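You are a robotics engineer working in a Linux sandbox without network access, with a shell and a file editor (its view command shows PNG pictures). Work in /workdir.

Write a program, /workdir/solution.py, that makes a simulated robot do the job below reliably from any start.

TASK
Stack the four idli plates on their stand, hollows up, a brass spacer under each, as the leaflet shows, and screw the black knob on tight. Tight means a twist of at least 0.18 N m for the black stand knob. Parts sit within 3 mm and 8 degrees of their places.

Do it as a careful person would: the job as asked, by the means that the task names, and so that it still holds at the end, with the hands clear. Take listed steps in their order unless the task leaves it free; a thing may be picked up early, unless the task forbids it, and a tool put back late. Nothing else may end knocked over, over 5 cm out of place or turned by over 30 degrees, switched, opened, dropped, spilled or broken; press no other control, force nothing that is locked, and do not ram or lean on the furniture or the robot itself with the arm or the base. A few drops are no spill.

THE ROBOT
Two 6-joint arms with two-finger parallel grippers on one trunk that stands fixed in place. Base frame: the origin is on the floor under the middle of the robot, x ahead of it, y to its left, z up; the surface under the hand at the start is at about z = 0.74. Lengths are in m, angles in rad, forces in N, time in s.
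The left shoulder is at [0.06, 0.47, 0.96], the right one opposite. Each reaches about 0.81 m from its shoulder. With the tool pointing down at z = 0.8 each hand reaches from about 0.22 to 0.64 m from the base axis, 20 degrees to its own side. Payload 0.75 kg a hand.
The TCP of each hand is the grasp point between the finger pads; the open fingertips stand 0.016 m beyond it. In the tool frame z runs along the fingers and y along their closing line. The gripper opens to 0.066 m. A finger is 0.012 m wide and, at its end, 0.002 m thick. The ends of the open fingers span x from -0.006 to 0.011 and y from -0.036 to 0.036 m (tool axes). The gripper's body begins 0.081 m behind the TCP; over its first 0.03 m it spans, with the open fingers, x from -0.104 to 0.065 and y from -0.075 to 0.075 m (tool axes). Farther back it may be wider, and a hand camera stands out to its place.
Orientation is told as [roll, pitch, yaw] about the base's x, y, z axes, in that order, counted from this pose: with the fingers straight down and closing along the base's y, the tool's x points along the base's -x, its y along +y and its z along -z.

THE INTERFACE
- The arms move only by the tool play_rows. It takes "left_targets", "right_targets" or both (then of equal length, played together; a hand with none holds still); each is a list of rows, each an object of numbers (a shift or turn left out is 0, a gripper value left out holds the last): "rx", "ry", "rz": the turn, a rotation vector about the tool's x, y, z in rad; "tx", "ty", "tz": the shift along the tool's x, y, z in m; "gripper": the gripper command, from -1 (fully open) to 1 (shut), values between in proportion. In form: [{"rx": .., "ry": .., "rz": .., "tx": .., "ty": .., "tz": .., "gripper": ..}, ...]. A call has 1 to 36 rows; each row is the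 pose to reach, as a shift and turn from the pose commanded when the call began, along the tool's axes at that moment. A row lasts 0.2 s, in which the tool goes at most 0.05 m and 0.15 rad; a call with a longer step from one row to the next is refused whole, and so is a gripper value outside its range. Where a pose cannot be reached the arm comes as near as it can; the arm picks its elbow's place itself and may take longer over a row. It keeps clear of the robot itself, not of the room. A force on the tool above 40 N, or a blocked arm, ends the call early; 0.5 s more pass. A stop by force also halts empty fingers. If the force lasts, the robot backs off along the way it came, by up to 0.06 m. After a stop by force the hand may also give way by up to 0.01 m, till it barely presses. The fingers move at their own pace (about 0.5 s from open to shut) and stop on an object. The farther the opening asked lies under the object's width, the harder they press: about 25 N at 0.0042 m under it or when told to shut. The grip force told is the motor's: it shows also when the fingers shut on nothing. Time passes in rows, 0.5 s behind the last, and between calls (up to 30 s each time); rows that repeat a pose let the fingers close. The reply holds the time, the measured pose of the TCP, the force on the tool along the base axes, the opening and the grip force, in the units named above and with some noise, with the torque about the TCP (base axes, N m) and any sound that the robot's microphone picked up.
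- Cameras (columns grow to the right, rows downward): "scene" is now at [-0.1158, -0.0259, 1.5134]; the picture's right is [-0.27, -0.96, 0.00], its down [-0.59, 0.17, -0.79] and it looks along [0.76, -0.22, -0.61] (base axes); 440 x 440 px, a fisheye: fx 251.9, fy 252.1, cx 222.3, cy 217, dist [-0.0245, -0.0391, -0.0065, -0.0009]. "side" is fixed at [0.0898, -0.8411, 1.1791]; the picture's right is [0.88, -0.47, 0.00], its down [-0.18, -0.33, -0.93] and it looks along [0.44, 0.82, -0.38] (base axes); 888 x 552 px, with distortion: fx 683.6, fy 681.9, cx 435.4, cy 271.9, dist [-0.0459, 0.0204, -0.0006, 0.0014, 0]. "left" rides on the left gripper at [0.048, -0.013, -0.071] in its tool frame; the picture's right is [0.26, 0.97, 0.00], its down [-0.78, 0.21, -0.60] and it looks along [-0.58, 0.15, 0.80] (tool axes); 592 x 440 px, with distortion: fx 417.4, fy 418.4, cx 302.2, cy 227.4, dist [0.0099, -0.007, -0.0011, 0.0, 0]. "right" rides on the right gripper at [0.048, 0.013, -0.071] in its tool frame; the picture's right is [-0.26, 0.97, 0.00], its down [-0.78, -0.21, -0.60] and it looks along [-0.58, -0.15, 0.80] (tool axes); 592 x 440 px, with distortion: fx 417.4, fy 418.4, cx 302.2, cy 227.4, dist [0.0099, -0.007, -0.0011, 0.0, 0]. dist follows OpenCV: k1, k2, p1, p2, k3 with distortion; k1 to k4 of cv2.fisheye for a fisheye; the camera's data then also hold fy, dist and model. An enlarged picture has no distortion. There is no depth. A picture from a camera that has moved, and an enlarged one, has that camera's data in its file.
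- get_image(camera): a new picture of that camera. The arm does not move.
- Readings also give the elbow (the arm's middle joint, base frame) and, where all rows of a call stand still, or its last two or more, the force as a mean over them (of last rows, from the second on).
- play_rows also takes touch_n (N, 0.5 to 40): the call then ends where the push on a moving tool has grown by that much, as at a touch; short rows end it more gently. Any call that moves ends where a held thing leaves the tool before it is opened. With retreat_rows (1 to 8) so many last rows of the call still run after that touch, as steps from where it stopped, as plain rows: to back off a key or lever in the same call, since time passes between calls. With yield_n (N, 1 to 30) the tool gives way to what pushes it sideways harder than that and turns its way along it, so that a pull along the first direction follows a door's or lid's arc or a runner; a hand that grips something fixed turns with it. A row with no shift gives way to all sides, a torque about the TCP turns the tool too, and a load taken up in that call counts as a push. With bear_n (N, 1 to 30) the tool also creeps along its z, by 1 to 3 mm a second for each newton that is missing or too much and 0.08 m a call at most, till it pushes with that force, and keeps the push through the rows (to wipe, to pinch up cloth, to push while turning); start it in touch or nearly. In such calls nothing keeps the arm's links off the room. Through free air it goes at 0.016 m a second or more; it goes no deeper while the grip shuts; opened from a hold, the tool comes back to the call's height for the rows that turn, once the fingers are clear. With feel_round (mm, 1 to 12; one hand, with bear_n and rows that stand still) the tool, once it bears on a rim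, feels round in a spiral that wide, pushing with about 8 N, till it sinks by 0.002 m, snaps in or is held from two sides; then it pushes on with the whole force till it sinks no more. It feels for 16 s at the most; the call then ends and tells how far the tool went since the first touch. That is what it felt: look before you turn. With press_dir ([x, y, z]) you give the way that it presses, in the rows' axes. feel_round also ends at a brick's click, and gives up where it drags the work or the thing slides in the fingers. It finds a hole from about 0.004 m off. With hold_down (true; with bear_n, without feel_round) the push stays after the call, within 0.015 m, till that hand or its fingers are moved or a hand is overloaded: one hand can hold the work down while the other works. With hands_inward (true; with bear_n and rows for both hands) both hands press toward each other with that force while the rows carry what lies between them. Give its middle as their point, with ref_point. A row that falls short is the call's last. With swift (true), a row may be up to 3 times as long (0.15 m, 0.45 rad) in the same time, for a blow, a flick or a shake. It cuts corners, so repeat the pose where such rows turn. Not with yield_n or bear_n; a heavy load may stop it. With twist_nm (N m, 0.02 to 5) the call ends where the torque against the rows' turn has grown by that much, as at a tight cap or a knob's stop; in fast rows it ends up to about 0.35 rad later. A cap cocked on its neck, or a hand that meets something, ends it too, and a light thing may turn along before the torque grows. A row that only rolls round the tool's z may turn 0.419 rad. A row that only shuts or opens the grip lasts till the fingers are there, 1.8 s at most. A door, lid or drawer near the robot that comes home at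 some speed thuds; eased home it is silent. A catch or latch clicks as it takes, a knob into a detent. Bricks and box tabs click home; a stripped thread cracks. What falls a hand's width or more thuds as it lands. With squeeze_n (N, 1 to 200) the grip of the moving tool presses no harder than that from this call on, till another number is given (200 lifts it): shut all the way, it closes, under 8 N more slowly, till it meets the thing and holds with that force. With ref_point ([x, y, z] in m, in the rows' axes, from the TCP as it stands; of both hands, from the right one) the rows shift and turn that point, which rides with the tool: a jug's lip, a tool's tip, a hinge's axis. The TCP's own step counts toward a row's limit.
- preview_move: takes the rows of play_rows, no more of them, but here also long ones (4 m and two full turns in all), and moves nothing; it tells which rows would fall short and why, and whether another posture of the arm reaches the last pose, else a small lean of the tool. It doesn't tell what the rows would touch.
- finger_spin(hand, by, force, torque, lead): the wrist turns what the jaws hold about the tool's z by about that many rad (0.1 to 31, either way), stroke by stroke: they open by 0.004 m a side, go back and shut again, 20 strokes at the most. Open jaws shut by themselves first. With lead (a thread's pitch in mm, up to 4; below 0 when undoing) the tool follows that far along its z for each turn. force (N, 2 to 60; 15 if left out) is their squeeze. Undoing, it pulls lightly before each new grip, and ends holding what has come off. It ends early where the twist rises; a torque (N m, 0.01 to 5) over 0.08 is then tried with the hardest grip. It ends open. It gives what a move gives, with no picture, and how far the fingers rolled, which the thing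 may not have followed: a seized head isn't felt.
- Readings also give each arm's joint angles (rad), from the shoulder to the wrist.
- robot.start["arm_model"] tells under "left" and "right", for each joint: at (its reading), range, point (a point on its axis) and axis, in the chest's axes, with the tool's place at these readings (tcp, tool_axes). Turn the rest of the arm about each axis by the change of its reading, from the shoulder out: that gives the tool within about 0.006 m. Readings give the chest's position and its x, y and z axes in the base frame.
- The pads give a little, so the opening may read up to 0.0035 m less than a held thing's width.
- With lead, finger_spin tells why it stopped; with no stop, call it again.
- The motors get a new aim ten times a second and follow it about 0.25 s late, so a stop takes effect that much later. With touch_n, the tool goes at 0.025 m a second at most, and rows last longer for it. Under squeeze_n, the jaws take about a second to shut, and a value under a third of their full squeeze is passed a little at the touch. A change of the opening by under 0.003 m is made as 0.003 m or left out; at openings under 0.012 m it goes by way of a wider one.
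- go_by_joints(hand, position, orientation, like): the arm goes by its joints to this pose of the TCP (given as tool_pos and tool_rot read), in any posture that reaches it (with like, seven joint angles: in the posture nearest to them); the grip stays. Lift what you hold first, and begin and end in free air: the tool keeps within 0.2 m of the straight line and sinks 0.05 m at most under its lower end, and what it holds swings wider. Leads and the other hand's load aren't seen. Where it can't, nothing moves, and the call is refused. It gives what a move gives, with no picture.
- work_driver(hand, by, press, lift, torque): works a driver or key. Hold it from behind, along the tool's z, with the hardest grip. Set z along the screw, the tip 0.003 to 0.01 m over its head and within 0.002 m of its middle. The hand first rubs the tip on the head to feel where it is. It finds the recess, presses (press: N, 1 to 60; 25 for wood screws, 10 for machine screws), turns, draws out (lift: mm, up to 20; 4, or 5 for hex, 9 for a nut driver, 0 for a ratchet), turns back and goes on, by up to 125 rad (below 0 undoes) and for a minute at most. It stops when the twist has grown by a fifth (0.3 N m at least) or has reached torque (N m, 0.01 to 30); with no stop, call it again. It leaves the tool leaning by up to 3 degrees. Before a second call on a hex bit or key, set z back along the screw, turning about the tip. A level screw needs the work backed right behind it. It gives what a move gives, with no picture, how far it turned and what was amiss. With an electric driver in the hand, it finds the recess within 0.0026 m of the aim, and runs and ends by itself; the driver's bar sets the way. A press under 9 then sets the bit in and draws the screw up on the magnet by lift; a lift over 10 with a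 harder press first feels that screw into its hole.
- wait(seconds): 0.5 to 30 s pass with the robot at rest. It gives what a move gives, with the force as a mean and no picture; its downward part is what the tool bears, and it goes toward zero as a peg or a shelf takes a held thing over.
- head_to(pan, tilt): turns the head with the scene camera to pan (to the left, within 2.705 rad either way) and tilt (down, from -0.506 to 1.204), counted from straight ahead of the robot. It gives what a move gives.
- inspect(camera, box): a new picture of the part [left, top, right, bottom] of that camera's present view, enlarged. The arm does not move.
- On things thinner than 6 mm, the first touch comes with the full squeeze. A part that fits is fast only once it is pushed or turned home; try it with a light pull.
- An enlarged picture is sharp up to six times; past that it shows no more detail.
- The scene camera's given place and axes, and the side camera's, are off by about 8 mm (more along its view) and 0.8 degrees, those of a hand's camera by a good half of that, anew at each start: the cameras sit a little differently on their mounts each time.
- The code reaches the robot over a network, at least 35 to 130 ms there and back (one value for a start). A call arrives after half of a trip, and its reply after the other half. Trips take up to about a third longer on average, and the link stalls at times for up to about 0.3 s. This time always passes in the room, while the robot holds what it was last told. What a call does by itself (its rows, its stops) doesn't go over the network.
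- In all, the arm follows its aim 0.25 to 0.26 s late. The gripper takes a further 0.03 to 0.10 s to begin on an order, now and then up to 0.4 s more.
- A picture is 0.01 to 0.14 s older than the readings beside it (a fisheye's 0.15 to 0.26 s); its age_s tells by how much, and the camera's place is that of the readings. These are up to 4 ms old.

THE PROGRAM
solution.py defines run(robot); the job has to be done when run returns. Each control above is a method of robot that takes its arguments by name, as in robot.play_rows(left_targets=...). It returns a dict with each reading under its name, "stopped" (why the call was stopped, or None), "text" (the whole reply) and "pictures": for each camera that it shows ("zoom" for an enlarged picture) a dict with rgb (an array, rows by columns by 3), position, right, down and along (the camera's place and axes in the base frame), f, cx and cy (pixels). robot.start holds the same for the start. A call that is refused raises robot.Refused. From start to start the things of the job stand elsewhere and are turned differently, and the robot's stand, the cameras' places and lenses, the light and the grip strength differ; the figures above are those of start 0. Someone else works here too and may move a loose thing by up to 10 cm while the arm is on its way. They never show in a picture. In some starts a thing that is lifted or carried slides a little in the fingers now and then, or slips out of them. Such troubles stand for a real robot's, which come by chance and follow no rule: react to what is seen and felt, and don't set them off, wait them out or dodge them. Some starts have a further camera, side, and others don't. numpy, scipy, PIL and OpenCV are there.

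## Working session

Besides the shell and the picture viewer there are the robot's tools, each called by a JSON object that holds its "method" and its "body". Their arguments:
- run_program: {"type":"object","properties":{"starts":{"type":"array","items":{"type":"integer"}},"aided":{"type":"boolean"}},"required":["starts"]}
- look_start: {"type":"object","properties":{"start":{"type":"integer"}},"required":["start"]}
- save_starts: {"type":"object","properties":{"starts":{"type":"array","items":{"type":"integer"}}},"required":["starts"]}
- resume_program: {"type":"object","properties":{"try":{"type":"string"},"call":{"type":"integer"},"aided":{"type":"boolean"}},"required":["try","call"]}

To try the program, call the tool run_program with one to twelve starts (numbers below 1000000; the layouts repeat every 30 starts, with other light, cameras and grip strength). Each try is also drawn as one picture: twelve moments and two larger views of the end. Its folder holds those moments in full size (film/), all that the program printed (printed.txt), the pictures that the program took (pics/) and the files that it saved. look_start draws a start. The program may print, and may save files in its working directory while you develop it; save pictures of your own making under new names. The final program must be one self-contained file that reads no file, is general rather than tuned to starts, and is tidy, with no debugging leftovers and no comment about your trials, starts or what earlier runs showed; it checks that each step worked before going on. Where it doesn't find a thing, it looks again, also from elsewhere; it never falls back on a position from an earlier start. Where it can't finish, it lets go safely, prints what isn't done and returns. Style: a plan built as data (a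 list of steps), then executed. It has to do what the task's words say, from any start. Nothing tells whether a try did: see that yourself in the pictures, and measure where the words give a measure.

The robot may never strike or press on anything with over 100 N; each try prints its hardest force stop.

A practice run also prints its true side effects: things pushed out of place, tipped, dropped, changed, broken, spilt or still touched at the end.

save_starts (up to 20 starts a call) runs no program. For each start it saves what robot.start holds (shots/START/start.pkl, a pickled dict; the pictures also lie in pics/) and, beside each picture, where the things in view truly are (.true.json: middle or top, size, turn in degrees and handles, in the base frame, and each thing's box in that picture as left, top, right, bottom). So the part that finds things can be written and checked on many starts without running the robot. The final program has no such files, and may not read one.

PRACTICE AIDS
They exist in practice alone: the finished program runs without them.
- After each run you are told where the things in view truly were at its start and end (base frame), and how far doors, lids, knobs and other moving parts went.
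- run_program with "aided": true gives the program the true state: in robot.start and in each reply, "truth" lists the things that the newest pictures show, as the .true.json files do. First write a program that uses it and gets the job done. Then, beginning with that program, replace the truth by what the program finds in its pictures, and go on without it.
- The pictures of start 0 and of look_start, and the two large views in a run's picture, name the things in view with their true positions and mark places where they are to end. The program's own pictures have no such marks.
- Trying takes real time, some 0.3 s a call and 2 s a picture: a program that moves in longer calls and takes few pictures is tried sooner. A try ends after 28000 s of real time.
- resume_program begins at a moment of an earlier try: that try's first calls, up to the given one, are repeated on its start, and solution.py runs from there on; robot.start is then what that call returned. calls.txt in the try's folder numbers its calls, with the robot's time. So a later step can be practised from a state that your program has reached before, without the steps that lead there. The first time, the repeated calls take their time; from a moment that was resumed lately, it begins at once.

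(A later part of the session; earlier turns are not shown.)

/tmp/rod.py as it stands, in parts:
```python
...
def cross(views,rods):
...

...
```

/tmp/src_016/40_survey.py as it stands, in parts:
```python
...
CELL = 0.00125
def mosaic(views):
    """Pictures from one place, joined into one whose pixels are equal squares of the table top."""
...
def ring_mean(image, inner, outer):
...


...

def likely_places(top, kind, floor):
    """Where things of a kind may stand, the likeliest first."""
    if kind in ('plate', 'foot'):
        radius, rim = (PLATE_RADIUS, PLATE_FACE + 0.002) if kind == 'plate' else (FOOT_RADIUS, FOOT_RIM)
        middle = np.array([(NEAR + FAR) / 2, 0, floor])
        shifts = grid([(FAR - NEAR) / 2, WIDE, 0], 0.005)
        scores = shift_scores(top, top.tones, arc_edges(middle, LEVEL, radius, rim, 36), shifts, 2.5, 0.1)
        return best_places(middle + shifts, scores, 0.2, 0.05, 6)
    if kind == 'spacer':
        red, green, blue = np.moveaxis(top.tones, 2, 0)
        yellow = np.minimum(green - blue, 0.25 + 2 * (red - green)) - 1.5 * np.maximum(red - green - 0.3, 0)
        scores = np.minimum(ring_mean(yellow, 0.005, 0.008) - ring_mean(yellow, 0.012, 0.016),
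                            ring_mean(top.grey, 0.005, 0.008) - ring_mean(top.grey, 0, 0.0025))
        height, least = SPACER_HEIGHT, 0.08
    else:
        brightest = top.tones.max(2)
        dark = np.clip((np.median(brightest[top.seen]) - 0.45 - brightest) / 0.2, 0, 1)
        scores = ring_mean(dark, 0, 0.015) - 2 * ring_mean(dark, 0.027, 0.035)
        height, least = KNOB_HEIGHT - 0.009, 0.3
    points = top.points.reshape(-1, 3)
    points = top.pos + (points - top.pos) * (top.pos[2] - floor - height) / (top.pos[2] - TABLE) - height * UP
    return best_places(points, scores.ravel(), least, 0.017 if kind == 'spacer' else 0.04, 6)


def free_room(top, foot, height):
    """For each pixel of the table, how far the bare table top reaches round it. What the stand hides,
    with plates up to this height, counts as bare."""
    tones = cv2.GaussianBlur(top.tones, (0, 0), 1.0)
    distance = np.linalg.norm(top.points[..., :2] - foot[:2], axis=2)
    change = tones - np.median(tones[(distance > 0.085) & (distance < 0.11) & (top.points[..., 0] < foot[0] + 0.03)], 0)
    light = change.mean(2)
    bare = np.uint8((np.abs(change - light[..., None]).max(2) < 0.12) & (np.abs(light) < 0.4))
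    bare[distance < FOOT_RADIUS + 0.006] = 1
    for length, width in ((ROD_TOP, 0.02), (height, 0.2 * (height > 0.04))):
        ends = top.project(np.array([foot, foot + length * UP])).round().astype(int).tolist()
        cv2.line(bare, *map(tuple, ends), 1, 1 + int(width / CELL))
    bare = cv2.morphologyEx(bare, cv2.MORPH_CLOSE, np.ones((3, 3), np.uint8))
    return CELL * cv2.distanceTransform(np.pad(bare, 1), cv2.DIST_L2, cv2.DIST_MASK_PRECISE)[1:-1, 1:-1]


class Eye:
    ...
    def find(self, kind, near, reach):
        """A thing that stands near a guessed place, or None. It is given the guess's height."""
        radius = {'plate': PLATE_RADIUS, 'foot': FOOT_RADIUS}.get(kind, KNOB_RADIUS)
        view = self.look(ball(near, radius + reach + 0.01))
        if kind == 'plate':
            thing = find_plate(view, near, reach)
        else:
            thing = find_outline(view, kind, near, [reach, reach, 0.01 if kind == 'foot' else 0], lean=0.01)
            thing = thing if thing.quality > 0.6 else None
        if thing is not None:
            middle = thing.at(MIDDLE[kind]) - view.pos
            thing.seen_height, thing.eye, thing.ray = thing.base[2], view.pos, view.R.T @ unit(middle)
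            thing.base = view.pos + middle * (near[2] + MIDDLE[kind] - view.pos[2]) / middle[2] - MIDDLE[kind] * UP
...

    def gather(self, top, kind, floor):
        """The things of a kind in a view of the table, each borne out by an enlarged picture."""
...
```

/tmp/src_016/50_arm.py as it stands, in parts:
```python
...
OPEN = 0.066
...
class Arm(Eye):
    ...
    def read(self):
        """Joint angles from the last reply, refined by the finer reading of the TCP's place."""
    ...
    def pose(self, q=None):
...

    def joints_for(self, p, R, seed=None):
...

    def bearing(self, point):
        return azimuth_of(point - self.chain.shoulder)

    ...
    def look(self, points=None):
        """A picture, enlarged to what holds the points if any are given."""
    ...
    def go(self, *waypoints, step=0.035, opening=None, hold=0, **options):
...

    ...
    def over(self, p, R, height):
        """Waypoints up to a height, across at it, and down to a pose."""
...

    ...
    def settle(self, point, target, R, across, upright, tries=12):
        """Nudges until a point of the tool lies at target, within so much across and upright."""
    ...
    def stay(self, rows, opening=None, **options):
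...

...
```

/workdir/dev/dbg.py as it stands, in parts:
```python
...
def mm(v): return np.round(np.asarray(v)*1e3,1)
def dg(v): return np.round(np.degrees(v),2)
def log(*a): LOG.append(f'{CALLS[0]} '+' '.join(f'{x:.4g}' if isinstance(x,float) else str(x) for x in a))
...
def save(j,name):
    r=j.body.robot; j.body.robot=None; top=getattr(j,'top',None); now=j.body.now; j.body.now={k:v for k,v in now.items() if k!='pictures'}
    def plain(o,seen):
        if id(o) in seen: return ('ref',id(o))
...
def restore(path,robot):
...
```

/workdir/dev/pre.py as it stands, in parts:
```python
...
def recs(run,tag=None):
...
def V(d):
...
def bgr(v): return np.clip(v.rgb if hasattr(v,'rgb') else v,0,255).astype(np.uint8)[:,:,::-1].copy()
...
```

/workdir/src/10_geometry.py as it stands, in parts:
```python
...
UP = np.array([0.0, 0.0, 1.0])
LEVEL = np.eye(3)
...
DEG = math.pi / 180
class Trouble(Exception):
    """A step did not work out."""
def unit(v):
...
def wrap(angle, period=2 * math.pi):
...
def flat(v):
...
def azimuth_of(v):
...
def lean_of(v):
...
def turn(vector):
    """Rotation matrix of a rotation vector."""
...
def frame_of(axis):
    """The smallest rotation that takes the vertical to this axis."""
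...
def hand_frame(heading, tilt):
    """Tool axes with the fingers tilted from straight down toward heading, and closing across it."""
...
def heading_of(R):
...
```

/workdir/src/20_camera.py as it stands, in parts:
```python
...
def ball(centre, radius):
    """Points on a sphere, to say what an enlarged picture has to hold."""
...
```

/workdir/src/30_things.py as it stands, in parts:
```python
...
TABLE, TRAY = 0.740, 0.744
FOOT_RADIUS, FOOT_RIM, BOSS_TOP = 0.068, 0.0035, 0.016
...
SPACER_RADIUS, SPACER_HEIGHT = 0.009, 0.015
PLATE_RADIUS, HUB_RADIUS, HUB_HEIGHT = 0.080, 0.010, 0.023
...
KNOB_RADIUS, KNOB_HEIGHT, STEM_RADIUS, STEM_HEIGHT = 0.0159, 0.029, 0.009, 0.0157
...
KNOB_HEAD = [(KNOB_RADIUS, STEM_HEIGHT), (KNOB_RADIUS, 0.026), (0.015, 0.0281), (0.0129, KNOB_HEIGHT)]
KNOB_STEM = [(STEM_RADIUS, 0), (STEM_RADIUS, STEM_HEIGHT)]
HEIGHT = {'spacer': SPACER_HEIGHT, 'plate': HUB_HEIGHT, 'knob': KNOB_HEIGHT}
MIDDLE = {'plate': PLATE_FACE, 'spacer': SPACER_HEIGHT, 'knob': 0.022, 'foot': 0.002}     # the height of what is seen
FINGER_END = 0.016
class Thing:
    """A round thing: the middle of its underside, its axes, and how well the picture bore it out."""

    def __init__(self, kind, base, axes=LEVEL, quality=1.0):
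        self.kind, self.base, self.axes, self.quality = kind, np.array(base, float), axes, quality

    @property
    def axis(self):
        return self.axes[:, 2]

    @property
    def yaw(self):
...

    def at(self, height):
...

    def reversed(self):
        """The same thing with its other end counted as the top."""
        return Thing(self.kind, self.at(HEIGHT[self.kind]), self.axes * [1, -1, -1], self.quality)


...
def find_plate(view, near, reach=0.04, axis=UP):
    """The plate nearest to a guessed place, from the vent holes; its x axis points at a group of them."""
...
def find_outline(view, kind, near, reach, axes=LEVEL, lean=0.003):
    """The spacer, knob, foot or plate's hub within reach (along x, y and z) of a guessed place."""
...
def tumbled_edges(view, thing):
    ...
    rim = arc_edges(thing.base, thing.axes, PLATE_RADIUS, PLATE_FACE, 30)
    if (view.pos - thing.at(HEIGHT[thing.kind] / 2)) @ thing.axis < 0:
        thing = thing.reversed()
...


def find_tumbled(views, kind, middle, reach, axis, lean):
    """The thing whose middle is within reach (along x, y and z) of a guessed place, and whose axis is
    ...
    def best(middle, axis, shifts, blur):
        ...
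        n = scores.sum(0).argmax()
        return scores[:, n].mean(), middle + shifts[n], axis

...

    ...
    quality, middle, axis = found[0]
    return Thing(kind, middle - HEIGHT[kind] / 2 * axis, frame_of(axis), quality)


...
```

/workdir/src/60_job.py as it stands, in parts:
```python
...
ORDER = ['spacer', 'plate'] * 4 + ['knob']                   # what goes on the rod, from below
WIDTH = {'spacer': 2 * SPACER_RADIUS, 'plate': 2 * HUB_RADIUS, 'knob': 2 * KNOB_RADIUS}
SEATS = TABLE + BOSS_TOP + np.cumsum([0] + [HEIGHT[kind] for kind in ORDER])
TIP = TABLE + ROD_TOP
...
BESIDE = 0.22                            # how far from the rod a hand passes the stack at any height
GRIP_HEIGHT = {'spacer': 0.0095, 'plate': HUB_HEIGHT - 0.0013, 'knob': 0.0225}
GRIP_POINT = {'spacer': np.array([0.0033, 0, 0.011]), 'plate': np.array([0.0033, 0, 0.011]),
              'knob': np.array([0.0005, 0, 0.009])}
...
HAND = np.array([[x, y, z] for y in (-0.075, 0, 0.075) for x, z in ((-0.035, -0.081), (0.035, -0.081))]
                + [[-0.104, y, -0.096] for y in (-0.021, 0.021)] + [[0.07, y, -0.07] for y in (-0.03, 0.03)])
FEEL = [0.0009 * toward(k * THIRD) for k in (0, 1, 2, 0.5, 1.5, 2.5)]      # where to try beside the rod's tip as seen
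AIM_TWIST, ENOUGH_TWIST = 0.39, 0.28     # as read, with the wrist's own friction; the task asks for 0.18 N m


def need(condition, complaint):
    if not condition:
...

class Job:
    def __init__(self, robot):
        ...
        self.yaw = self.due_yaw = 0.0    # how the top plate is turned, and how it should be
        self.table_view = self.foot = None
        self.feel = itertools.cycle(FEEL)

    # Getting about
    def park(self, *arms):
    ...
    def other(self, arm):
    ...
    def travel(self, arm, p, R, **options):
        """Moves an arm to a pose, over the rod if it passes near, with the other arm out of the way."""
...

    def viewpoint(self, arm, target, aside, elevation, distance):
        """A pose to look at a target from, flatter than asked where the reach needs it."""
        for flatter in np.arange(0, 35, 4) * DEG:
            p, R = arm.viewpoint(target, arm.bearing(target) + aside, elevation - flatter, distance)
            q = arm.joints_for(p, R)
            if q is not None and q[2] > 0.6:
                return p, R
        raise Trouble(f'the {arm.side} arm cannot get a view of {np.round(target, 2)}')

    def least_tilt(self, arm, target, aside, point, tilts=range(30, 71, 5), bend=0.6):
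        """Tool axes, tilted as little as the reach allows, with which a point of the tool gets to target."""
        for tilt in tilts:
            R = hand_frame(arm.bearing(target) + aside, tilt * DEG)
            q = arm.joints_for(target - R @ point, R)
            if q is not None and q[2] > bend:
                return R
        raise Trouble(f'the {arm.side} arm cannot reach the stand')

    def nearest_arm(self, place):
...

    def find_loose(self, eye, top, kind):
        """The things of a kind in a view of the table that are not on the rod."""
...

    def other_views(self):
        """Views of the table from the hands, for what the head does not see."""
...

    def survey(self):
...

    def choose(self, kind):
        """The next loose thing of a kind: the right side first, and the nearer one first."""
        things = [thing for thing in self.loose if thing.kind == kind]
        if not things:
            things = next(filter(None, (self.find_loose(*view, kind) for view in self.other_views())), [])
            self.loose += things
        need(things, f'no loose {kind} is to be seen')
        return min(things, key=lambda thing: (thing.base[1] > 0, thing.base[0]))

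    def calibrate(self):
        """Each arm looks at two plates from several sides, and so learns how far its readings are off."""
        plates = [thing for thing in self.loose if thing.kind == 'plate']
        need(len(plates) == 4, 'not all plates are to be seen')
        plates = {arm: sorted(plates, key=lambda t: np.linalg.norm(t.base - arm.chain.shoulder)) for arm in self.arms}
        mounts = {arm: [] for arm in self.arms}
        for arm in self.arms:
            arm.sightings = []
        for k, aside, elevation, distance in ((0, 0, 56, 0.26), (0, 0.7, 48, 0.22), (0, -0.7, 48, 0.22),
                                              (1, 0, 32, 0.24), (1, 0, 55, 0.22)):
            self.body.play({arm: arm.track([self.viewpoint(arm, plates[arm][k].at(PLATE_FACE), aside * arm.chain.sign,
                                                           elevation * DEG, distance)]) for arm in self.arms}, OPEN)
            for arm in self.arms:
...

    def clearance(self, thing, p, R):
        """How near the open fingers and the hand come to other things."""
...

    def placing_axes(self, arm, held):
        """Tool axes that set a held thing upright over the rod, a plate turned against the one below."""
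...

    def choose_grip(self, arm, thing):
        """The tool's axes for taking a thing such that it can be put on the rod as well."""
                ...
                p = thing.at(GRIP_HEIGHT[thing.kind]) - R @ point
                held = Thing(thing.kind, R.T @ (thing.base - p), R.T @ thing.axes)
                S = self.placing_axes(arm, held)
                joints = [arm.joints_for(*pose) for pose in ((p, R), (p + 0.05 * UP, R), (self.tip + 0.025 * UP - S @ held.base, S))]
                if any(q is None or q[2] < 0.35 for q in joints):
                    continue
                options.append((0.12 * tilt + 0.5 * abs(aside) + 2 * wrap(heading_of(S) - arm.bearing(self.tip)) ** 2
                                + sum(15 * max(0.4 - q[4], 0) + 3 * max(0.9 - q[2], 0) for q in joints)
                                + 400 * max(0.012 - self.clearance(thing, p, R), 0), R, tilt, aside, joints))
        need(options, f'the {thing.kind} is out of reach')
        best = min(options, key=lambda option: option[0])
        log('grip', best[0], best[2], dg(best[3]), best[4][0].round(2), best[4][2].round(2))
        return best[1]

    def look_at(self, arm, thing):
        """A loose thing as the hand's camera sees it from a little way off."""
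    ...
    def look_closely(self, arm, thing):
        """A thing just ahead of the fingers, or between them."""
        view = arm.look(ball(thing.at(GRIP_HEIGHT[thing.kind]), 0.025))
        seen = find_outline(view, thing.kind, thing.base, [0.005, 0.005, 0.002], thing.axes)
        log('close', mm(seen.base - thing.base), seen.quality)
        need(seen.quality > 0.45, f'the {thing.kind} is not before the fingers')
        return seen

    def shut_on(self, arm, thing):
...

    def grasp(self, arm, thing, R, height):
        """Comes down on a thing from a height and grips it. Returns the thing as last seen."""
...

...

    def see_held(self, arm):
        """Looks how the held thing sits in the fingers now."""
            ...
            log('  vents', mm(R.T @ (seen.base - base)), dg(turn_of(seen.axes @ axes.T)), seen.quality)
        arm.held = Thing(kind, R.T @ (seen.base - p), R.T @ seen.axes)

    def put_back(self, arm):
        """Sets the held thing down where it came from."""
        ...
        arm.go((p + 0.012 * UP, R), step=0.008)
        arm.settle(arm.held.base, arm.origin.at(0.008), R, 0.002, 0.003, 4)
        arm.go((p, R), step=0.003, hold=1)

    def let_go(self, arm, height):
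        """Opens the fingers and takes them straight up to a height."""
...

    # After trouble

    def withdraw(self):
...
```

View /tmp/m.png

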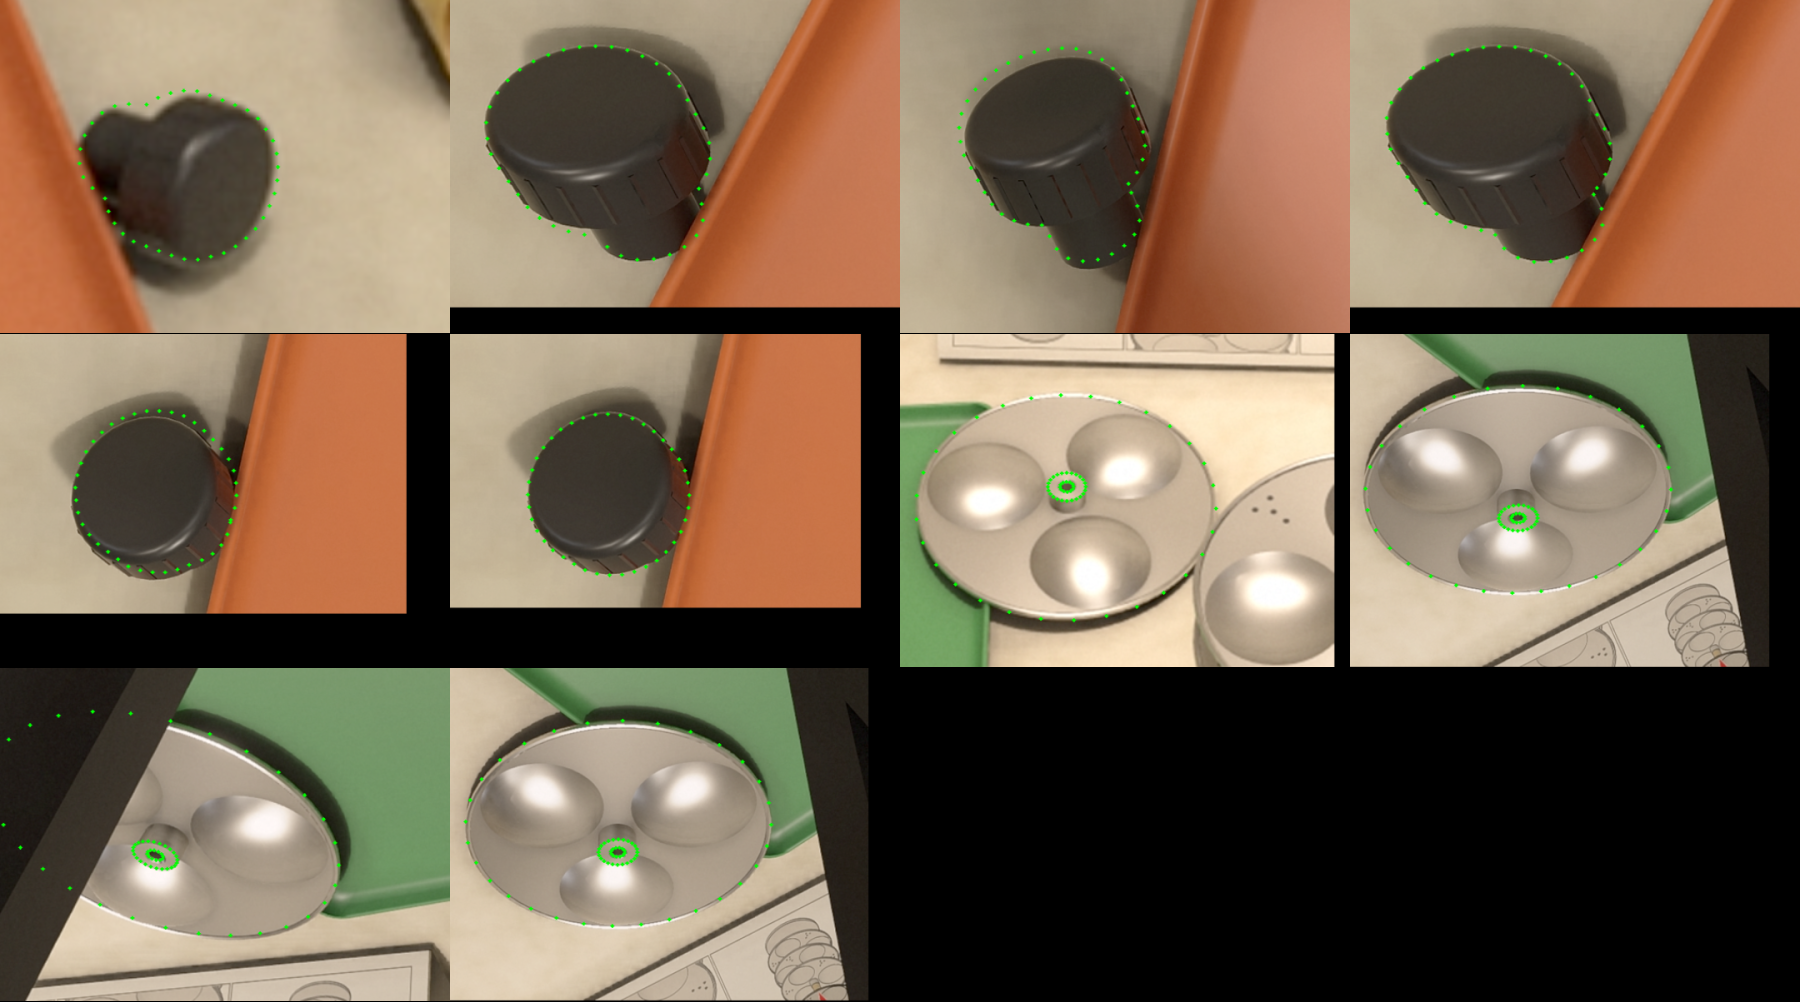

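```bash
cd /workdir; cp -r src /tmp/src_before_strays; python3 - <<'E'
def sub(path,pairs):
    s=open(path).read()
    for a,b in pairs:
        assert s.count(a)==1,(path,a,s.count(a))
        s=s.replace(a,b)
    open(path,'w').write(s)
def between(path,a,b,new):
    s=open(path).read(); i=s.index(a); j=s.index(b,i); open(path,'w').write(s[:i]+new+s[j:])

sub('src/30_things.py',[
("        return scores[:, n].mean(), middle + shifts[n], axis","        return (scores[:, n] + scores.max(1)).mean() / 2, middle + shifts[n], axis"),
("    def reversed(self):","    @property\n    def centre(self):\n        return self.at(HEIGHT[self.kind] / 2)\n\n    def reversed(self):"),
("(view.pos - thing.at(HEIGHT[thing.kind] / 2)) @ thing.axis","(view.pos - thing.centre) @ thing.axis"),
("KNOB_STEM = [","PROFILE_MARK\nKNOB_STEM = ["),
])
sub('src/30_things.py',[("PROFILE_MARK\n",""),
("HEIGHT = {'spacer'","RADIUS = {'spacer': SPACER_RADIUS, 'plate': PLATE_RADIUS, 'knob': KNOB_RADIUS, 'foot': FOOT_RADIUS}\nHEIGHT = {'spacer'")])
sub('src/40_survey.py',[
("def likely_places(top, kind, floor):","def likely_places(top, kind, floor, upright=True):"),
("""        scores = np.minimum(ring_mean(yellow, 0.005, 0.008) - ring_mean(yellow, 0.012, 0.016),
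                            ring_mean(top.grey, 0.005, 0.008) - ring_mean(top.grey, 0, 0.0025))
""","""        scores = ring_mean(yellow, 0.005 * upright, 0.008) - ring_mean(yellow, 0.012, 0.016)
        if upright:
            scores = np.minimum(scores, ring_mean(top.grey, 0.005, 0.008) - ring_mean(top.grey, 0, 0.0025))
"""),
("""    return CELL * cv2.distanceTransform(np.pad(bare, 1), cv2.DIST_L2, cv2.DIST_MASK_PRECISE)[1:-1, 1:-1]
""","""    return room_in(bare)


def clear_room(top):
    \"\"\"For each pixel of the table, how far it is from any edge; a tray's floor counts as clear, too.\"\"\"
    tones = cv2.GaussianBlur(top.tones, (0, 0), 1.5)
    slope = np.hypot(*np.gradient(tones, axis=(0, 1))).max(2)
    return room_in(np.uint8((slope < 0.035) & top.seen))


def room_in(mask):
    return CELL * cv2.distanceTransform(np.pad(mask, 1), cv2.DIST_L2, cv2.DIST_MASK_PRECISE)[1:-1, 1:-1]
"""),
("""        radius = {'plate': PLATE_RADIUS, 'foot': FOOT_RADIUS}.get(kind, KNOB_RADIUS)
        view = self.look(ball(near, radius + reach + 0.01))
""","""        view = self.look(ball(near, max(RADIUS[kind], KNOB_RADIUS) + reach + 0.01))
"""),
])
J='src/60_job.py'
sub(J,[
("""                + [[-0.104, y, -0.096] for y in (-0.021, 0.021)] + [[0.07, y, -0.07] for y in (-0.03, 0.03)])
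""","""                + [[-0.104, y, -0.096] for y in (-0.021, 0.021)] + [[0.07, y, -0.07] for y in (-0.03, 0.03)]
                + [[x, y, z] for x in (-0.03, 0.03) for y in (-0.03, 0.03) for z in (-0.14, -0.2)])
TILTS = -38 * DEG, 45 * DEG              # between these the hand's body stays off the table
PROFILE = {'spacer': [(SPACER_RADIUS, 0)], 'plate': [(HUB_RADIUS, 0)], 'knob': KNOB_STEM + KNOB_HEAD}
TUMBLES = {'spacer': (UP, 100 * DEG), 'plate': (-UP, 12 * DEG), 'knob': (UP, math.pi)}      # an axis, and leans from it
"""),
("""        self.table_view = self.foot = None
""","""        self.table_view = self.foot = None
        self.area = None                 # the corners of the part of the table where the things lay at first
"""),
("""        plates = {arm: sorted(plates,""","""        self.area = [extreme([thing.base[:2] for thing in self.loose], 0) for extreme in (np.min, np.max)]
        plates = {arm: sorted(plates,"""),
("arm.origin.at(0.008)","arm.origin.base + 0.008 * UP"),
])
between(J,"    def viewpoint(self, arm","    def least_tilt",'''    def viewpoint(self, arm, target, aside, elevation, distance):
        """A pose to look at a target from: flatter than asked where the reach needs it, farther where the stand is in the way."""
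        for farther, flatter in itertools.product(np.arange(0, 0.3, 0.05), np.arange(0, 35, 4) * DEG):
            p, R = arm.viewpoint(target, arm.bearing(target) + aside, elevation - flatter, distance + farther)
            q = arm.joints_for(p, R)
            if q is not None and q[2] > 0.6 and self.clear_of_stand(p, R):
                if farther: log('farther', farther)
                return p, R
        raise Trouble(f'the {arm.side} arm cannot get a view of {np.round(target, 2)}')

    def clear_of_stand(self, p, R):
        """Whether the hand, taken as a row of balls, keeps off the rod and the plates on it."""
        return self.stand is None or all(
            math.hypot(max(np.linalg.norm((p - back * R[:, 2] - self.stand)[:2]) - radius, 0), max(p[2] - back * R[2, 2] - top, 0)) > size
            for back, size in ((0, 0.05), (0.05, 0.07), (0.1, 0.11), (0.2, 0.06))
            for radius, top in ((PLATE_RADIUS, SEATS[self.count]), (0, TIP)))

''')
between(J,"    def find_loose(self","    def other_views",'''    def on_rod(self, kind, eye, point):
        """Whether what an eye sees at a point may be one of the things on the rod."""
        rod = np.array([np.r_[self.stand[:2], z + MIDDLE[kind]] for z in SEATS[:self.count + 1]])
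        return np.linalg.norm(np.cross(rod - eye, unit(point - eye)), axis=1).min() < 0.012

    def find_loose(self, eye, top, kind):
        """The things of a kind in a view of the table that stand upright and are not on the rod."""
        things = (thing for thing in eye.gather(top, kind, TRAY) if not self.on_rod(kind, thing.eye, thing.at(MIDDLE[kind])))
        return list(itertools.islice(things, ORDER[self.count:].count(kind)))

''')
between(J,"    def choose(self","    def calibrate",'''    def choose(self, kind):
        """The next loose thing of a kind: the right side first, and the nearer one first.
        Missing ones are looked for, and stood up if they have tumbled."""
        for _ in range(4):
            things, stray = [thing for thing in self.loose if thing.kind == kind], None
            if len(things) < ORDER[self.count:].count(kind):
                stray = self.find_stray(self.head, self.table_view, kind)
            for view in () if things or stray else self.other_views():
                things = self.find_loose(*view, kind)
                self.loose += things
                stray = None if things else self.find_stray(*view, kind)
                if things or stray:
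                    break
            if stray is None:
                break
            self.stand_up(*stray)
            self.survey()
        need(things, f'no loose {kind} is to be seen')
        return min(things, key=lambda thing: (thing.base[1] > 0, thing.base[0]))

''')
between(J,"    def clearance(self","    def placing_axes",'''    def crowding(self, thing, p, R):
        """By how much, in all, the open fingers and the hand come too near to other things."""
        half = WIDTH[thing.kind] / 2 + 0.007
        fingers = np.array([[x, s * (half + 0.003 + 0.43 * back), FINGER_END - back] for s in (1, -1)
                            for back in (0, 0.01, 0.02, 0.04) for x in (-0.002 - 0.3 * back, 0.009 + 0.21 * back)])
        others = [(t.base, RADIUS[t.kind], t.base[2] + HEIGHT[t.kind]) for t in self.loose
                  if np.linalg.norm(t.base - thing.base) > 0.012]
        others += [(self.stand, PLATE_RADIUS, SEATS[self.count]), (self.stand, 0.02, 2.0)]
        return sum(max(0.012 - np.maximum(np.linalg.norm((points - base)[:, :2], axis=1) - radius, points[:, 2] - top).min(), 0)
                   for points in (p + fingers @ R.T, p + HAND @ R.T) for base, radius, top in others)

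''')
sub(J,[
("""                joints = [arm.joints_for(*pose) for pose in ((p, R), (p + 0.05 * UP, R), (self.tip + 0.025 * UP - S @ held.base, S))]
                if any(q is None or q[2] < 0.35 for q in joints):
                    continue
                options.append((0.12 * tilt + 0.5 * abs(aside) + 2 * wrap(heading_of(S) - arm.bearing(self.tip)) ** 2
                                + sum(15 * max(0.4 - q[4], 0) + 3 * max(0.9 - q[2], 0) for q in joints)
                                + 400 * max(0.012 - self.clearance(thing, p, R), 0), R, tilt, aside, joints))
        need(options, f'the {thing.kind} is out of reach')
        best = min(options, key=lambda option: option[0])
        log('grip', best[0], best[2], dg(best[3]), best[4][0].round(2), best[4][2].round(2))
        return best[1]
""","""                options.append((0.12 * tilt + 0.5 * abs(aside) + 2 * wrap(heading_of(S) - arm.bearing(self.tip)) ** 2
                                + arm.strain((p, R), (p + 0.05 * UP, R), (self.tip + 0.025 * UP - S @ held.base, S))
                                + 400 * self.crowding(thing, p, R), R))
        cost, R = min(options, key=lambda option: option[0])
        log('grip', cost, dg(math.acos(-R[2, 2])), dg(wrap(heading_of(R) - arm.bearing(thing.base))))
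        need(cost < math.inf, f'the {thing.kind} is out of reach')
        return R
"""),
("""        seen = find_outline(view, thing.kind, thing.base, [0.005, 0.005, 0.002], thing.axes)
        log('close', mm(seen.base - thing.base), seen.quality)
        need(seen.quality > 0.45,""","""        if thing.tumbled:
            seen = find_tumbled([view], thing.kind, thing.centre, [0.004, 0.004, 0.001], thing.axis, 0)
        else:
            seen = find_outline(view, thing.kind, thing.base, [0.005, 0.005, 0.002], thing.axes)
        log('close', mm(seen.base - thing.base), seen.quality, dg(lean_of(seen.axis)))
        need(seen.quality > (0.35 if thing.tumbled else 0.45),"""),
])
between(J,"    def grasp(self","    def see_held",'''    def grasp(self, arm, thing, R, height, way=UP):
        """Comes down on a thing from a height, or at it from another way, and grips it. Returns the thing as last seen."""
        point = GRIP_POINT[thing.kind]
        arm.go(*arm.over(thing.at(GRIP_HEIGHT[thing.kind]) + 0.03 * way - R @ point, R, height), opening=WIDTH[thing.kind] + 0.014)
        thing = self.look_closely(arm, thing)
        grip = thing.at(GRIP_HEIGHT[thing.kind])
        arm.go((grip + 0.012 * way - R @ point, R), step=0.01)
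        arm.settle(point, grip + 0.012 * way, R, 0.002, 0.004)
        arm.go((grip - R @ point, R), step=0.004)
        miss = arm.settle(point, grip, R, 0.0009, 0.0009)
        log('settle', mm(miss))
        need(np.linalg.norm(miss) < 0.003, f'the fingers do not get to the {thing.kind}')
        self.shut_on(arm, thing)
        return thing

    def lift(self, arm, thing):
        """Lifts a thing that the fingers have shut on."""
        p, R = arm.pose()
        arm.held, arm.origin = thing.in_hand(p, R), thing
        arm.go((p + 0.05 * UP, R), step=0.012)

    def pick(self, arm, thing):
        seen = self.look_at(arm, thing)
        seen = self.grasp(arm, seen, self.choose_grip(arm, seen), TRAY + 0.07)
        self.loose.remove(thing)
        self.lift(arm, seen)
        if seen.kind != 'knob':          # the knob's wall mirrors the tray; it shows well only over the stack
            self.see_held(arm)

''')
sub(J,[
("held = Thing(thing.kind, R.T @ (thing.base - p), R.T @ thing.axes)\n","held = thing.in_hand(p, R)\n"),
("        arm.held = Thing(kind, R.T @ (seen.base - p), R.T @ seen.axes)\n","        arm.held = seen.in_hand(p, R)\n"),
("    # After trouble\n",'''    # Things that have tumbled

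    def find_stray(self, eye, top, kind):
        """A tumbled thing of a kind in a view of the table: the arm that has looked it over and the thing, or None."""
        guesses, level = [], SEATS[2 * (self.count // 2) - 1] if self.count > 1 else TABLE
        for place in likely_places(top, kind, TRAY, False):
            sight = place + MIDDLE[kind] * UP - top.pos
            if self.on_rod(kind, top.pos, top.pos + sight) or any(
                    thing.kind == kind and np.linalg.norm(thing.base - place) < 0.012 for thing in self.loose):
                continue
            on_stack, on_table = (top.pos + sight * (floor + HEIGHT[kind] / 2 - top.pos[2]) / sight[2] for floor in (level + 0.004, TRAY))
            centre = on_stack if kind != 'plate' and np.linalg.norm((on_stack - self.stand)[:2]) < PLATE_RADIUS else on_table
            guesses.append(find_tumbled([eye.look(ball(centre, RADIUS[kind] + 0.025))], kind, centre, [0.012, 0.012, 0], *TUMBLES[kind]))
        log('strays', kind, [(mm(g.centre), round(g.quality, 2)) for g in guesses])
        for guess in sorted(guesses, key=lambda guess: -guess.quality)[:2]:
            if guess.quality > 0.4:
                arm = self.nearest_arm(guess.base)
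                thing = self.look_over(arm, guess)
                if thing is not None:
                    return arm, thing
        return None

    def look_over(self, arm, guess):
        """A tumbled thing as a hand sees it from two sides, or None."""
        kind, views = guess.kind, []
        for aside in (-0.55, 0.55):
            self.travel(arm, *self.viewpoint(arm, guess.centre, aside, 50 * DEG, 0.19 + RADIUS[kind]), opening=OPEN)
            views.append(arm.look(ball(guess.centre, RADIUS[kind] + 0.025)))
        if kind == 'plate' and any(find_plate(view, guess.centre, 0.03) for view in views):
            return None
        thing = find_tumbled(views, kind, guess.centre, [0.014] * 3, *TUMBLES[kind])
        log('looked over', mm(thing.centre), dg(lean_of(thing.axis)), dg(azimuth_of(thing.axis)), thing.quality)
        return thing if thing.quality > 0.42 else None

    def grip_across(self, arm, thing, low, high):
        """The end of a tumbled thing that is to be its top, and the tool's axes for a grip across it, such that
        the thing comes as near to upright as can be when the hand is tilted between low and high."""
        point, options = GRIP_POINT[thing.kind], []
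        for end in (thing, thing.reversed()) if thing.kind == 'spacer' else (thing,):
            for heading, tilt in itertools.product(azimuth_of(end.axis) + np.arange(0, 360, 10) * DEG, np.linspace(*TILTS, 13)):
                R = hand_frame(heading, tilt)
                if abs(R[:, 1] @ end.axis) < 0.15:
                    R = turn(np.cross(end.axis, R[:, 1]) * (R[:, 1] @ end.axis)) @ R
                    p = end.at(GRIP_HEIGHT[end.kind]) - R @ point
                    upright = upright_tilt(end.in_hand(p, R))
                    options.append((10 * abs(upright - np.clip(upright, low, high)) + tilt ** 2 + np.clip(upright, low, high) ** 2
                                    + 0.5 * abs(wrap(heading - arm.bearing(p))) + arm.strain((p, R), (p + 0.05 * UP, R))
                                    + 400 * self.crowding(end, p, R), end, R, tilt, upright))
        cost, end, R, *rest = min(options, key=lambda option: option[0])
        log('across', cost, dg(rest), dg(wrap(heading_of(R) - arm.bearing(end.base))))
        need(cost < math.inf, f'the tumbled {thing.kind} is out of reach')
        return end, R

    def free_spot(self, arm, held, near):
        """How a held thing is to be set down on a clear spot, as near to upright as the hand's tilt allows."""
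        points, room = self.table_view.points[::8, ::8].reshape(-1, 3), clear_room(self.table_view)[::8, ::8].ravel()
        cost = (np.linalg.norm(points - near, axis=1) + 20 * np.maximum(RADIUS[held.kind] + 0.03 - room, 0)
                + 5 * np.maximum(BESIDE - np.linalg.norm(points - self.stand, axis=1), 0)
                + 3 * np.linalg.norm(points[:, :2] - np.clip(points[:, :2], *self.area), axis=1))
        tilt = np.clip(upright_tilt(held), *TILTS)
        lean = abs(upright_tilt(held) - tilt)
        height = (TRAY - TABLE) / 2 - min(z * math.cos(lean) - r * math.sin(lean) for r, z in PROFILE[held.kind])
        for n in [n for n in cost.argsort() if room[n] > RADIUS[held.kind]][:400]:
            for aside in (0, 2.4, -2.4):
                R = hand_frame(arm.bearing(points[n]) + aside, tilt)
                p = points[n] + height * UP - R @ held.base
                if arm.strain((p, R), (p + 0.05 * UP, R)) < 1 and self.clear_of_stand(p, R):
                    log('spot', mm(points[n]), room[n], cost[n], aside, dg(tilt), dg(lean))
                    return Thing(held.kind, p + R @ held.base, R @ held.axes)
        raise Trouble(f'there is no room to set the {held.kind} down')

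    def turn_over(self, giver):
        """Passes an upturned plate to the other hand, which takes the other end of the hub. Returns that arm."""
        taker, held = self.other(giver), giver.held.reversed()
        way = unit([0, taker.chain.shoulder[1], 0])
        place = np.array([min(self.stand[0] + 0.17, 0.53), 0, TIP + 0.09])
        R = hand_frame(azimuth_of(way), math.pi / 2)
        R = frame_of(way) @ frame_of(R @ held.axis).T @ R
        S = hand_frame(azimuth_of(-way), 65 * DEG)
        plate = Thing('plate', place, R @ held.axes)
        p = plate.at(GRIP_HEIGHT['plate']) - S @ GRIP_POINT['plate']
        spot = self.free_spot(taker, plate.in_hand(p, S), flat(taker.chain.shoulder) + [0.35, 0, TABLE])
        giver.go(*giver.over(place - R @ held.base, R, place[2]), step=0.025)
        taker.go((p + 0.14 * way, S), (p + 0.06 * way, S), opening=WIDTH['plate'] + 0.014)
        try:
            plate.base = giver.point(held.base)
            seen = find_outline(taker.look(ball(plate.at(HUB_HEIGHT), 0.035)), 'plate', plate.base, [0.014] * 3, plate.axes)
            log('offered', mm(seen.base - plate.base), seen.quality, giver.q.round(2), taker.q.round(2))
            need(seen.quality > 0.45, 'the other hand does not see the hub')
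            plate = self.grasp(taker, seen, S, 0, way)
            giver.held, taker.held, taker.origin = None, plate.in_hand(*taker.pose()), spot
        finally:
            empty, back = (giver, -way) if taker.held else (taker, way)
            empty.stay(2, WIDTH['plate'] + 0.014)
            p, R = empty.pose()
            empty.go((p + 0.1 * back, R), step=0.015)
            self.park(empty)
        return taker

    def stand_up(self, arm, thing):
        """Takes up a tumbled thing and sets it down the right way up, or nearer to it, on a clear spot."""
        if thing.kind == 'plate':
            end, R = self.grip_across(arm, thing.reversed(), TILTS[0], -20 * DEG)
            self.lift(arm, self.grasp(arm, Thing('plate', end.base, end.axes), R, TRAY + 0.07))
            arm = self.turn_over(arm)
        else:
            end, R = self.grip_across(arm, thing, *TILTS)
            self.travel(arm, end.centre + 0.06 * UP, R)
            self.lift(arm, self.grasp(arm, end, R, 0))
            arm.origin = self.free_spot(arm, arm.held, end.base)
        self.put_back(arm)
        self.let_go(arm, TRAY + 0.09)

    # After trouble
'''),
("class Job:",'''def upright_tilt(held):
    """The tilt of the hand at which a held thing stands upright."""
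    return math.atan2(-held.axis[0], -held.axis[2])


class Job:'''),
])
sub('src/30_things.py',[
("    def __init__(self, kind, base, axes=LEVEL, quality=1.0):\n        self.kind, self.base, self.axes, self.quality = kind, np.array(base, float), axes, quality\n",
 "    def __init__(self, kind, base, axes=LEVEL, quality=1.0, tumbled=False):\n        self.kind, self.base, self.axes = kind, np.array(base, float), axes\n        self.quality, self.tumbled = quality, tumbled\n"),
("self.axes * [1, -1, -1], self.quality)\n","self.axes * [1, -1, -1], self.quality, self.tumbled)\n\n    def in_hand(self, p, R):\n        \"\"\"The thing in the axes of a tool with this pose.\"\"\"\n        return Thing(self.kind, R.T @ (self.base - p), R.T @ self.axes)\n"),
("frame_of(axis), quality)\n","frame_of(axis), quality, True)\n"),
])
sub(J,[("        arm.held, arm.origin = thing.in_hand(p, R), thing\n","        arm.held, arm.origin = thing.in_hand(p, R), thing\n        arm.held.base[1] = 0\n")])
sub('src/50_arm.py',[("    def bearing(self, point):",'''    def strain(self, *poses):
        """How awkward these poses are, for a straight wrist or elbow; endless if one is out of reach."""
        joints = [self.joints_for(*pose) for pose in poses]
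        if any(q is None or q[2] < 0.35 for q in joints):
            return math.inf
        return sum(15 * max(0.4 - q[4], 0) + 3 * max(0.9 - q[2], 0) for q in joints)

    def bearing(self, point):''')])
E
cat >> dev/dbg.py <<'E'
def truths(robot,*names,camera='scene'):
    r=robot.get_image(camera=camera); CALLS[0]+=1; T=r.get('truth',[]); T=T if isinstance(T,list) else T['things']
    return [(t['name'][-6:],t['centre'],t['tilt'],t['yaw']) for t in T if any(n in t['name'] for n in names)]
def fix(j):
    if getattr(j,'area',None) is None: j.area=[np.array([0.29,-0.43]),np.array([0.55,0.32])]
    if not hasattr(j,'feel'): j.feel=itertools.cycle(FEEL)
    for t in j.loose: t.tumbled=False
    return j
E
sed -i 's/def plain(o,seen):/def plain(o,seen):\n        if isinstance(o,itertools.cycle): return ("val",None)/' dev/dbg.py
sed -i "s/if not hasattr(j,'feel'): j.feel/j.feel/" dev/dbg.py
cat > dev/s1.py <<'E'
@guarded
def run(robot):
    j=fix(restore('/workdir/runs/018_start5/state_0344_14.pkl',robot)); CALLS[0]=383
    j.survey()
    try: log('chosen',j.choose('plate').base)
    except Trouble as e: log('TROUBLE',e,traceback.format_exc())
    log(truths(robot,'plate'))
E
dev/build.sh dev/s1.py; sed -n 366,372p runs/018_start5/calls.txt
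cat > /tmp/t.py <<'E'
exec(open('/workdir/dev/pre.py').read())
ims=[]
for r in ('018_start5','022_start11','022_start12','018_start7'):
    D=[d for d in recs(r,'table') if d['side']=='head'][-4:]
    top=mosaic([V(d) for d in D]); room=clear_room(top); im=bgr(top); im[room==0]=(255,0,255); im[room>0.045]//=np.uint8(2); im[room>0.085]=(255,255,0); ims.append(im)
cv2.imwrite('/tmp/m.png',cv2.resize(np.vstack([np.hstack(ims[:2]),np.hstack(ims[2:])]),None,fx=0.65,fy=0.65,interpolation=cv2.INTER_AREA))
E
python3 /tmp/t.py
```

```text
366 396.4 s play_rows
367 397.6 s play_rows
368 401.4 s play_rows
369 402.2 s play_rows
370 403.2 s head_to
371 403.3 s get_image
372 403.4 s get_image
```

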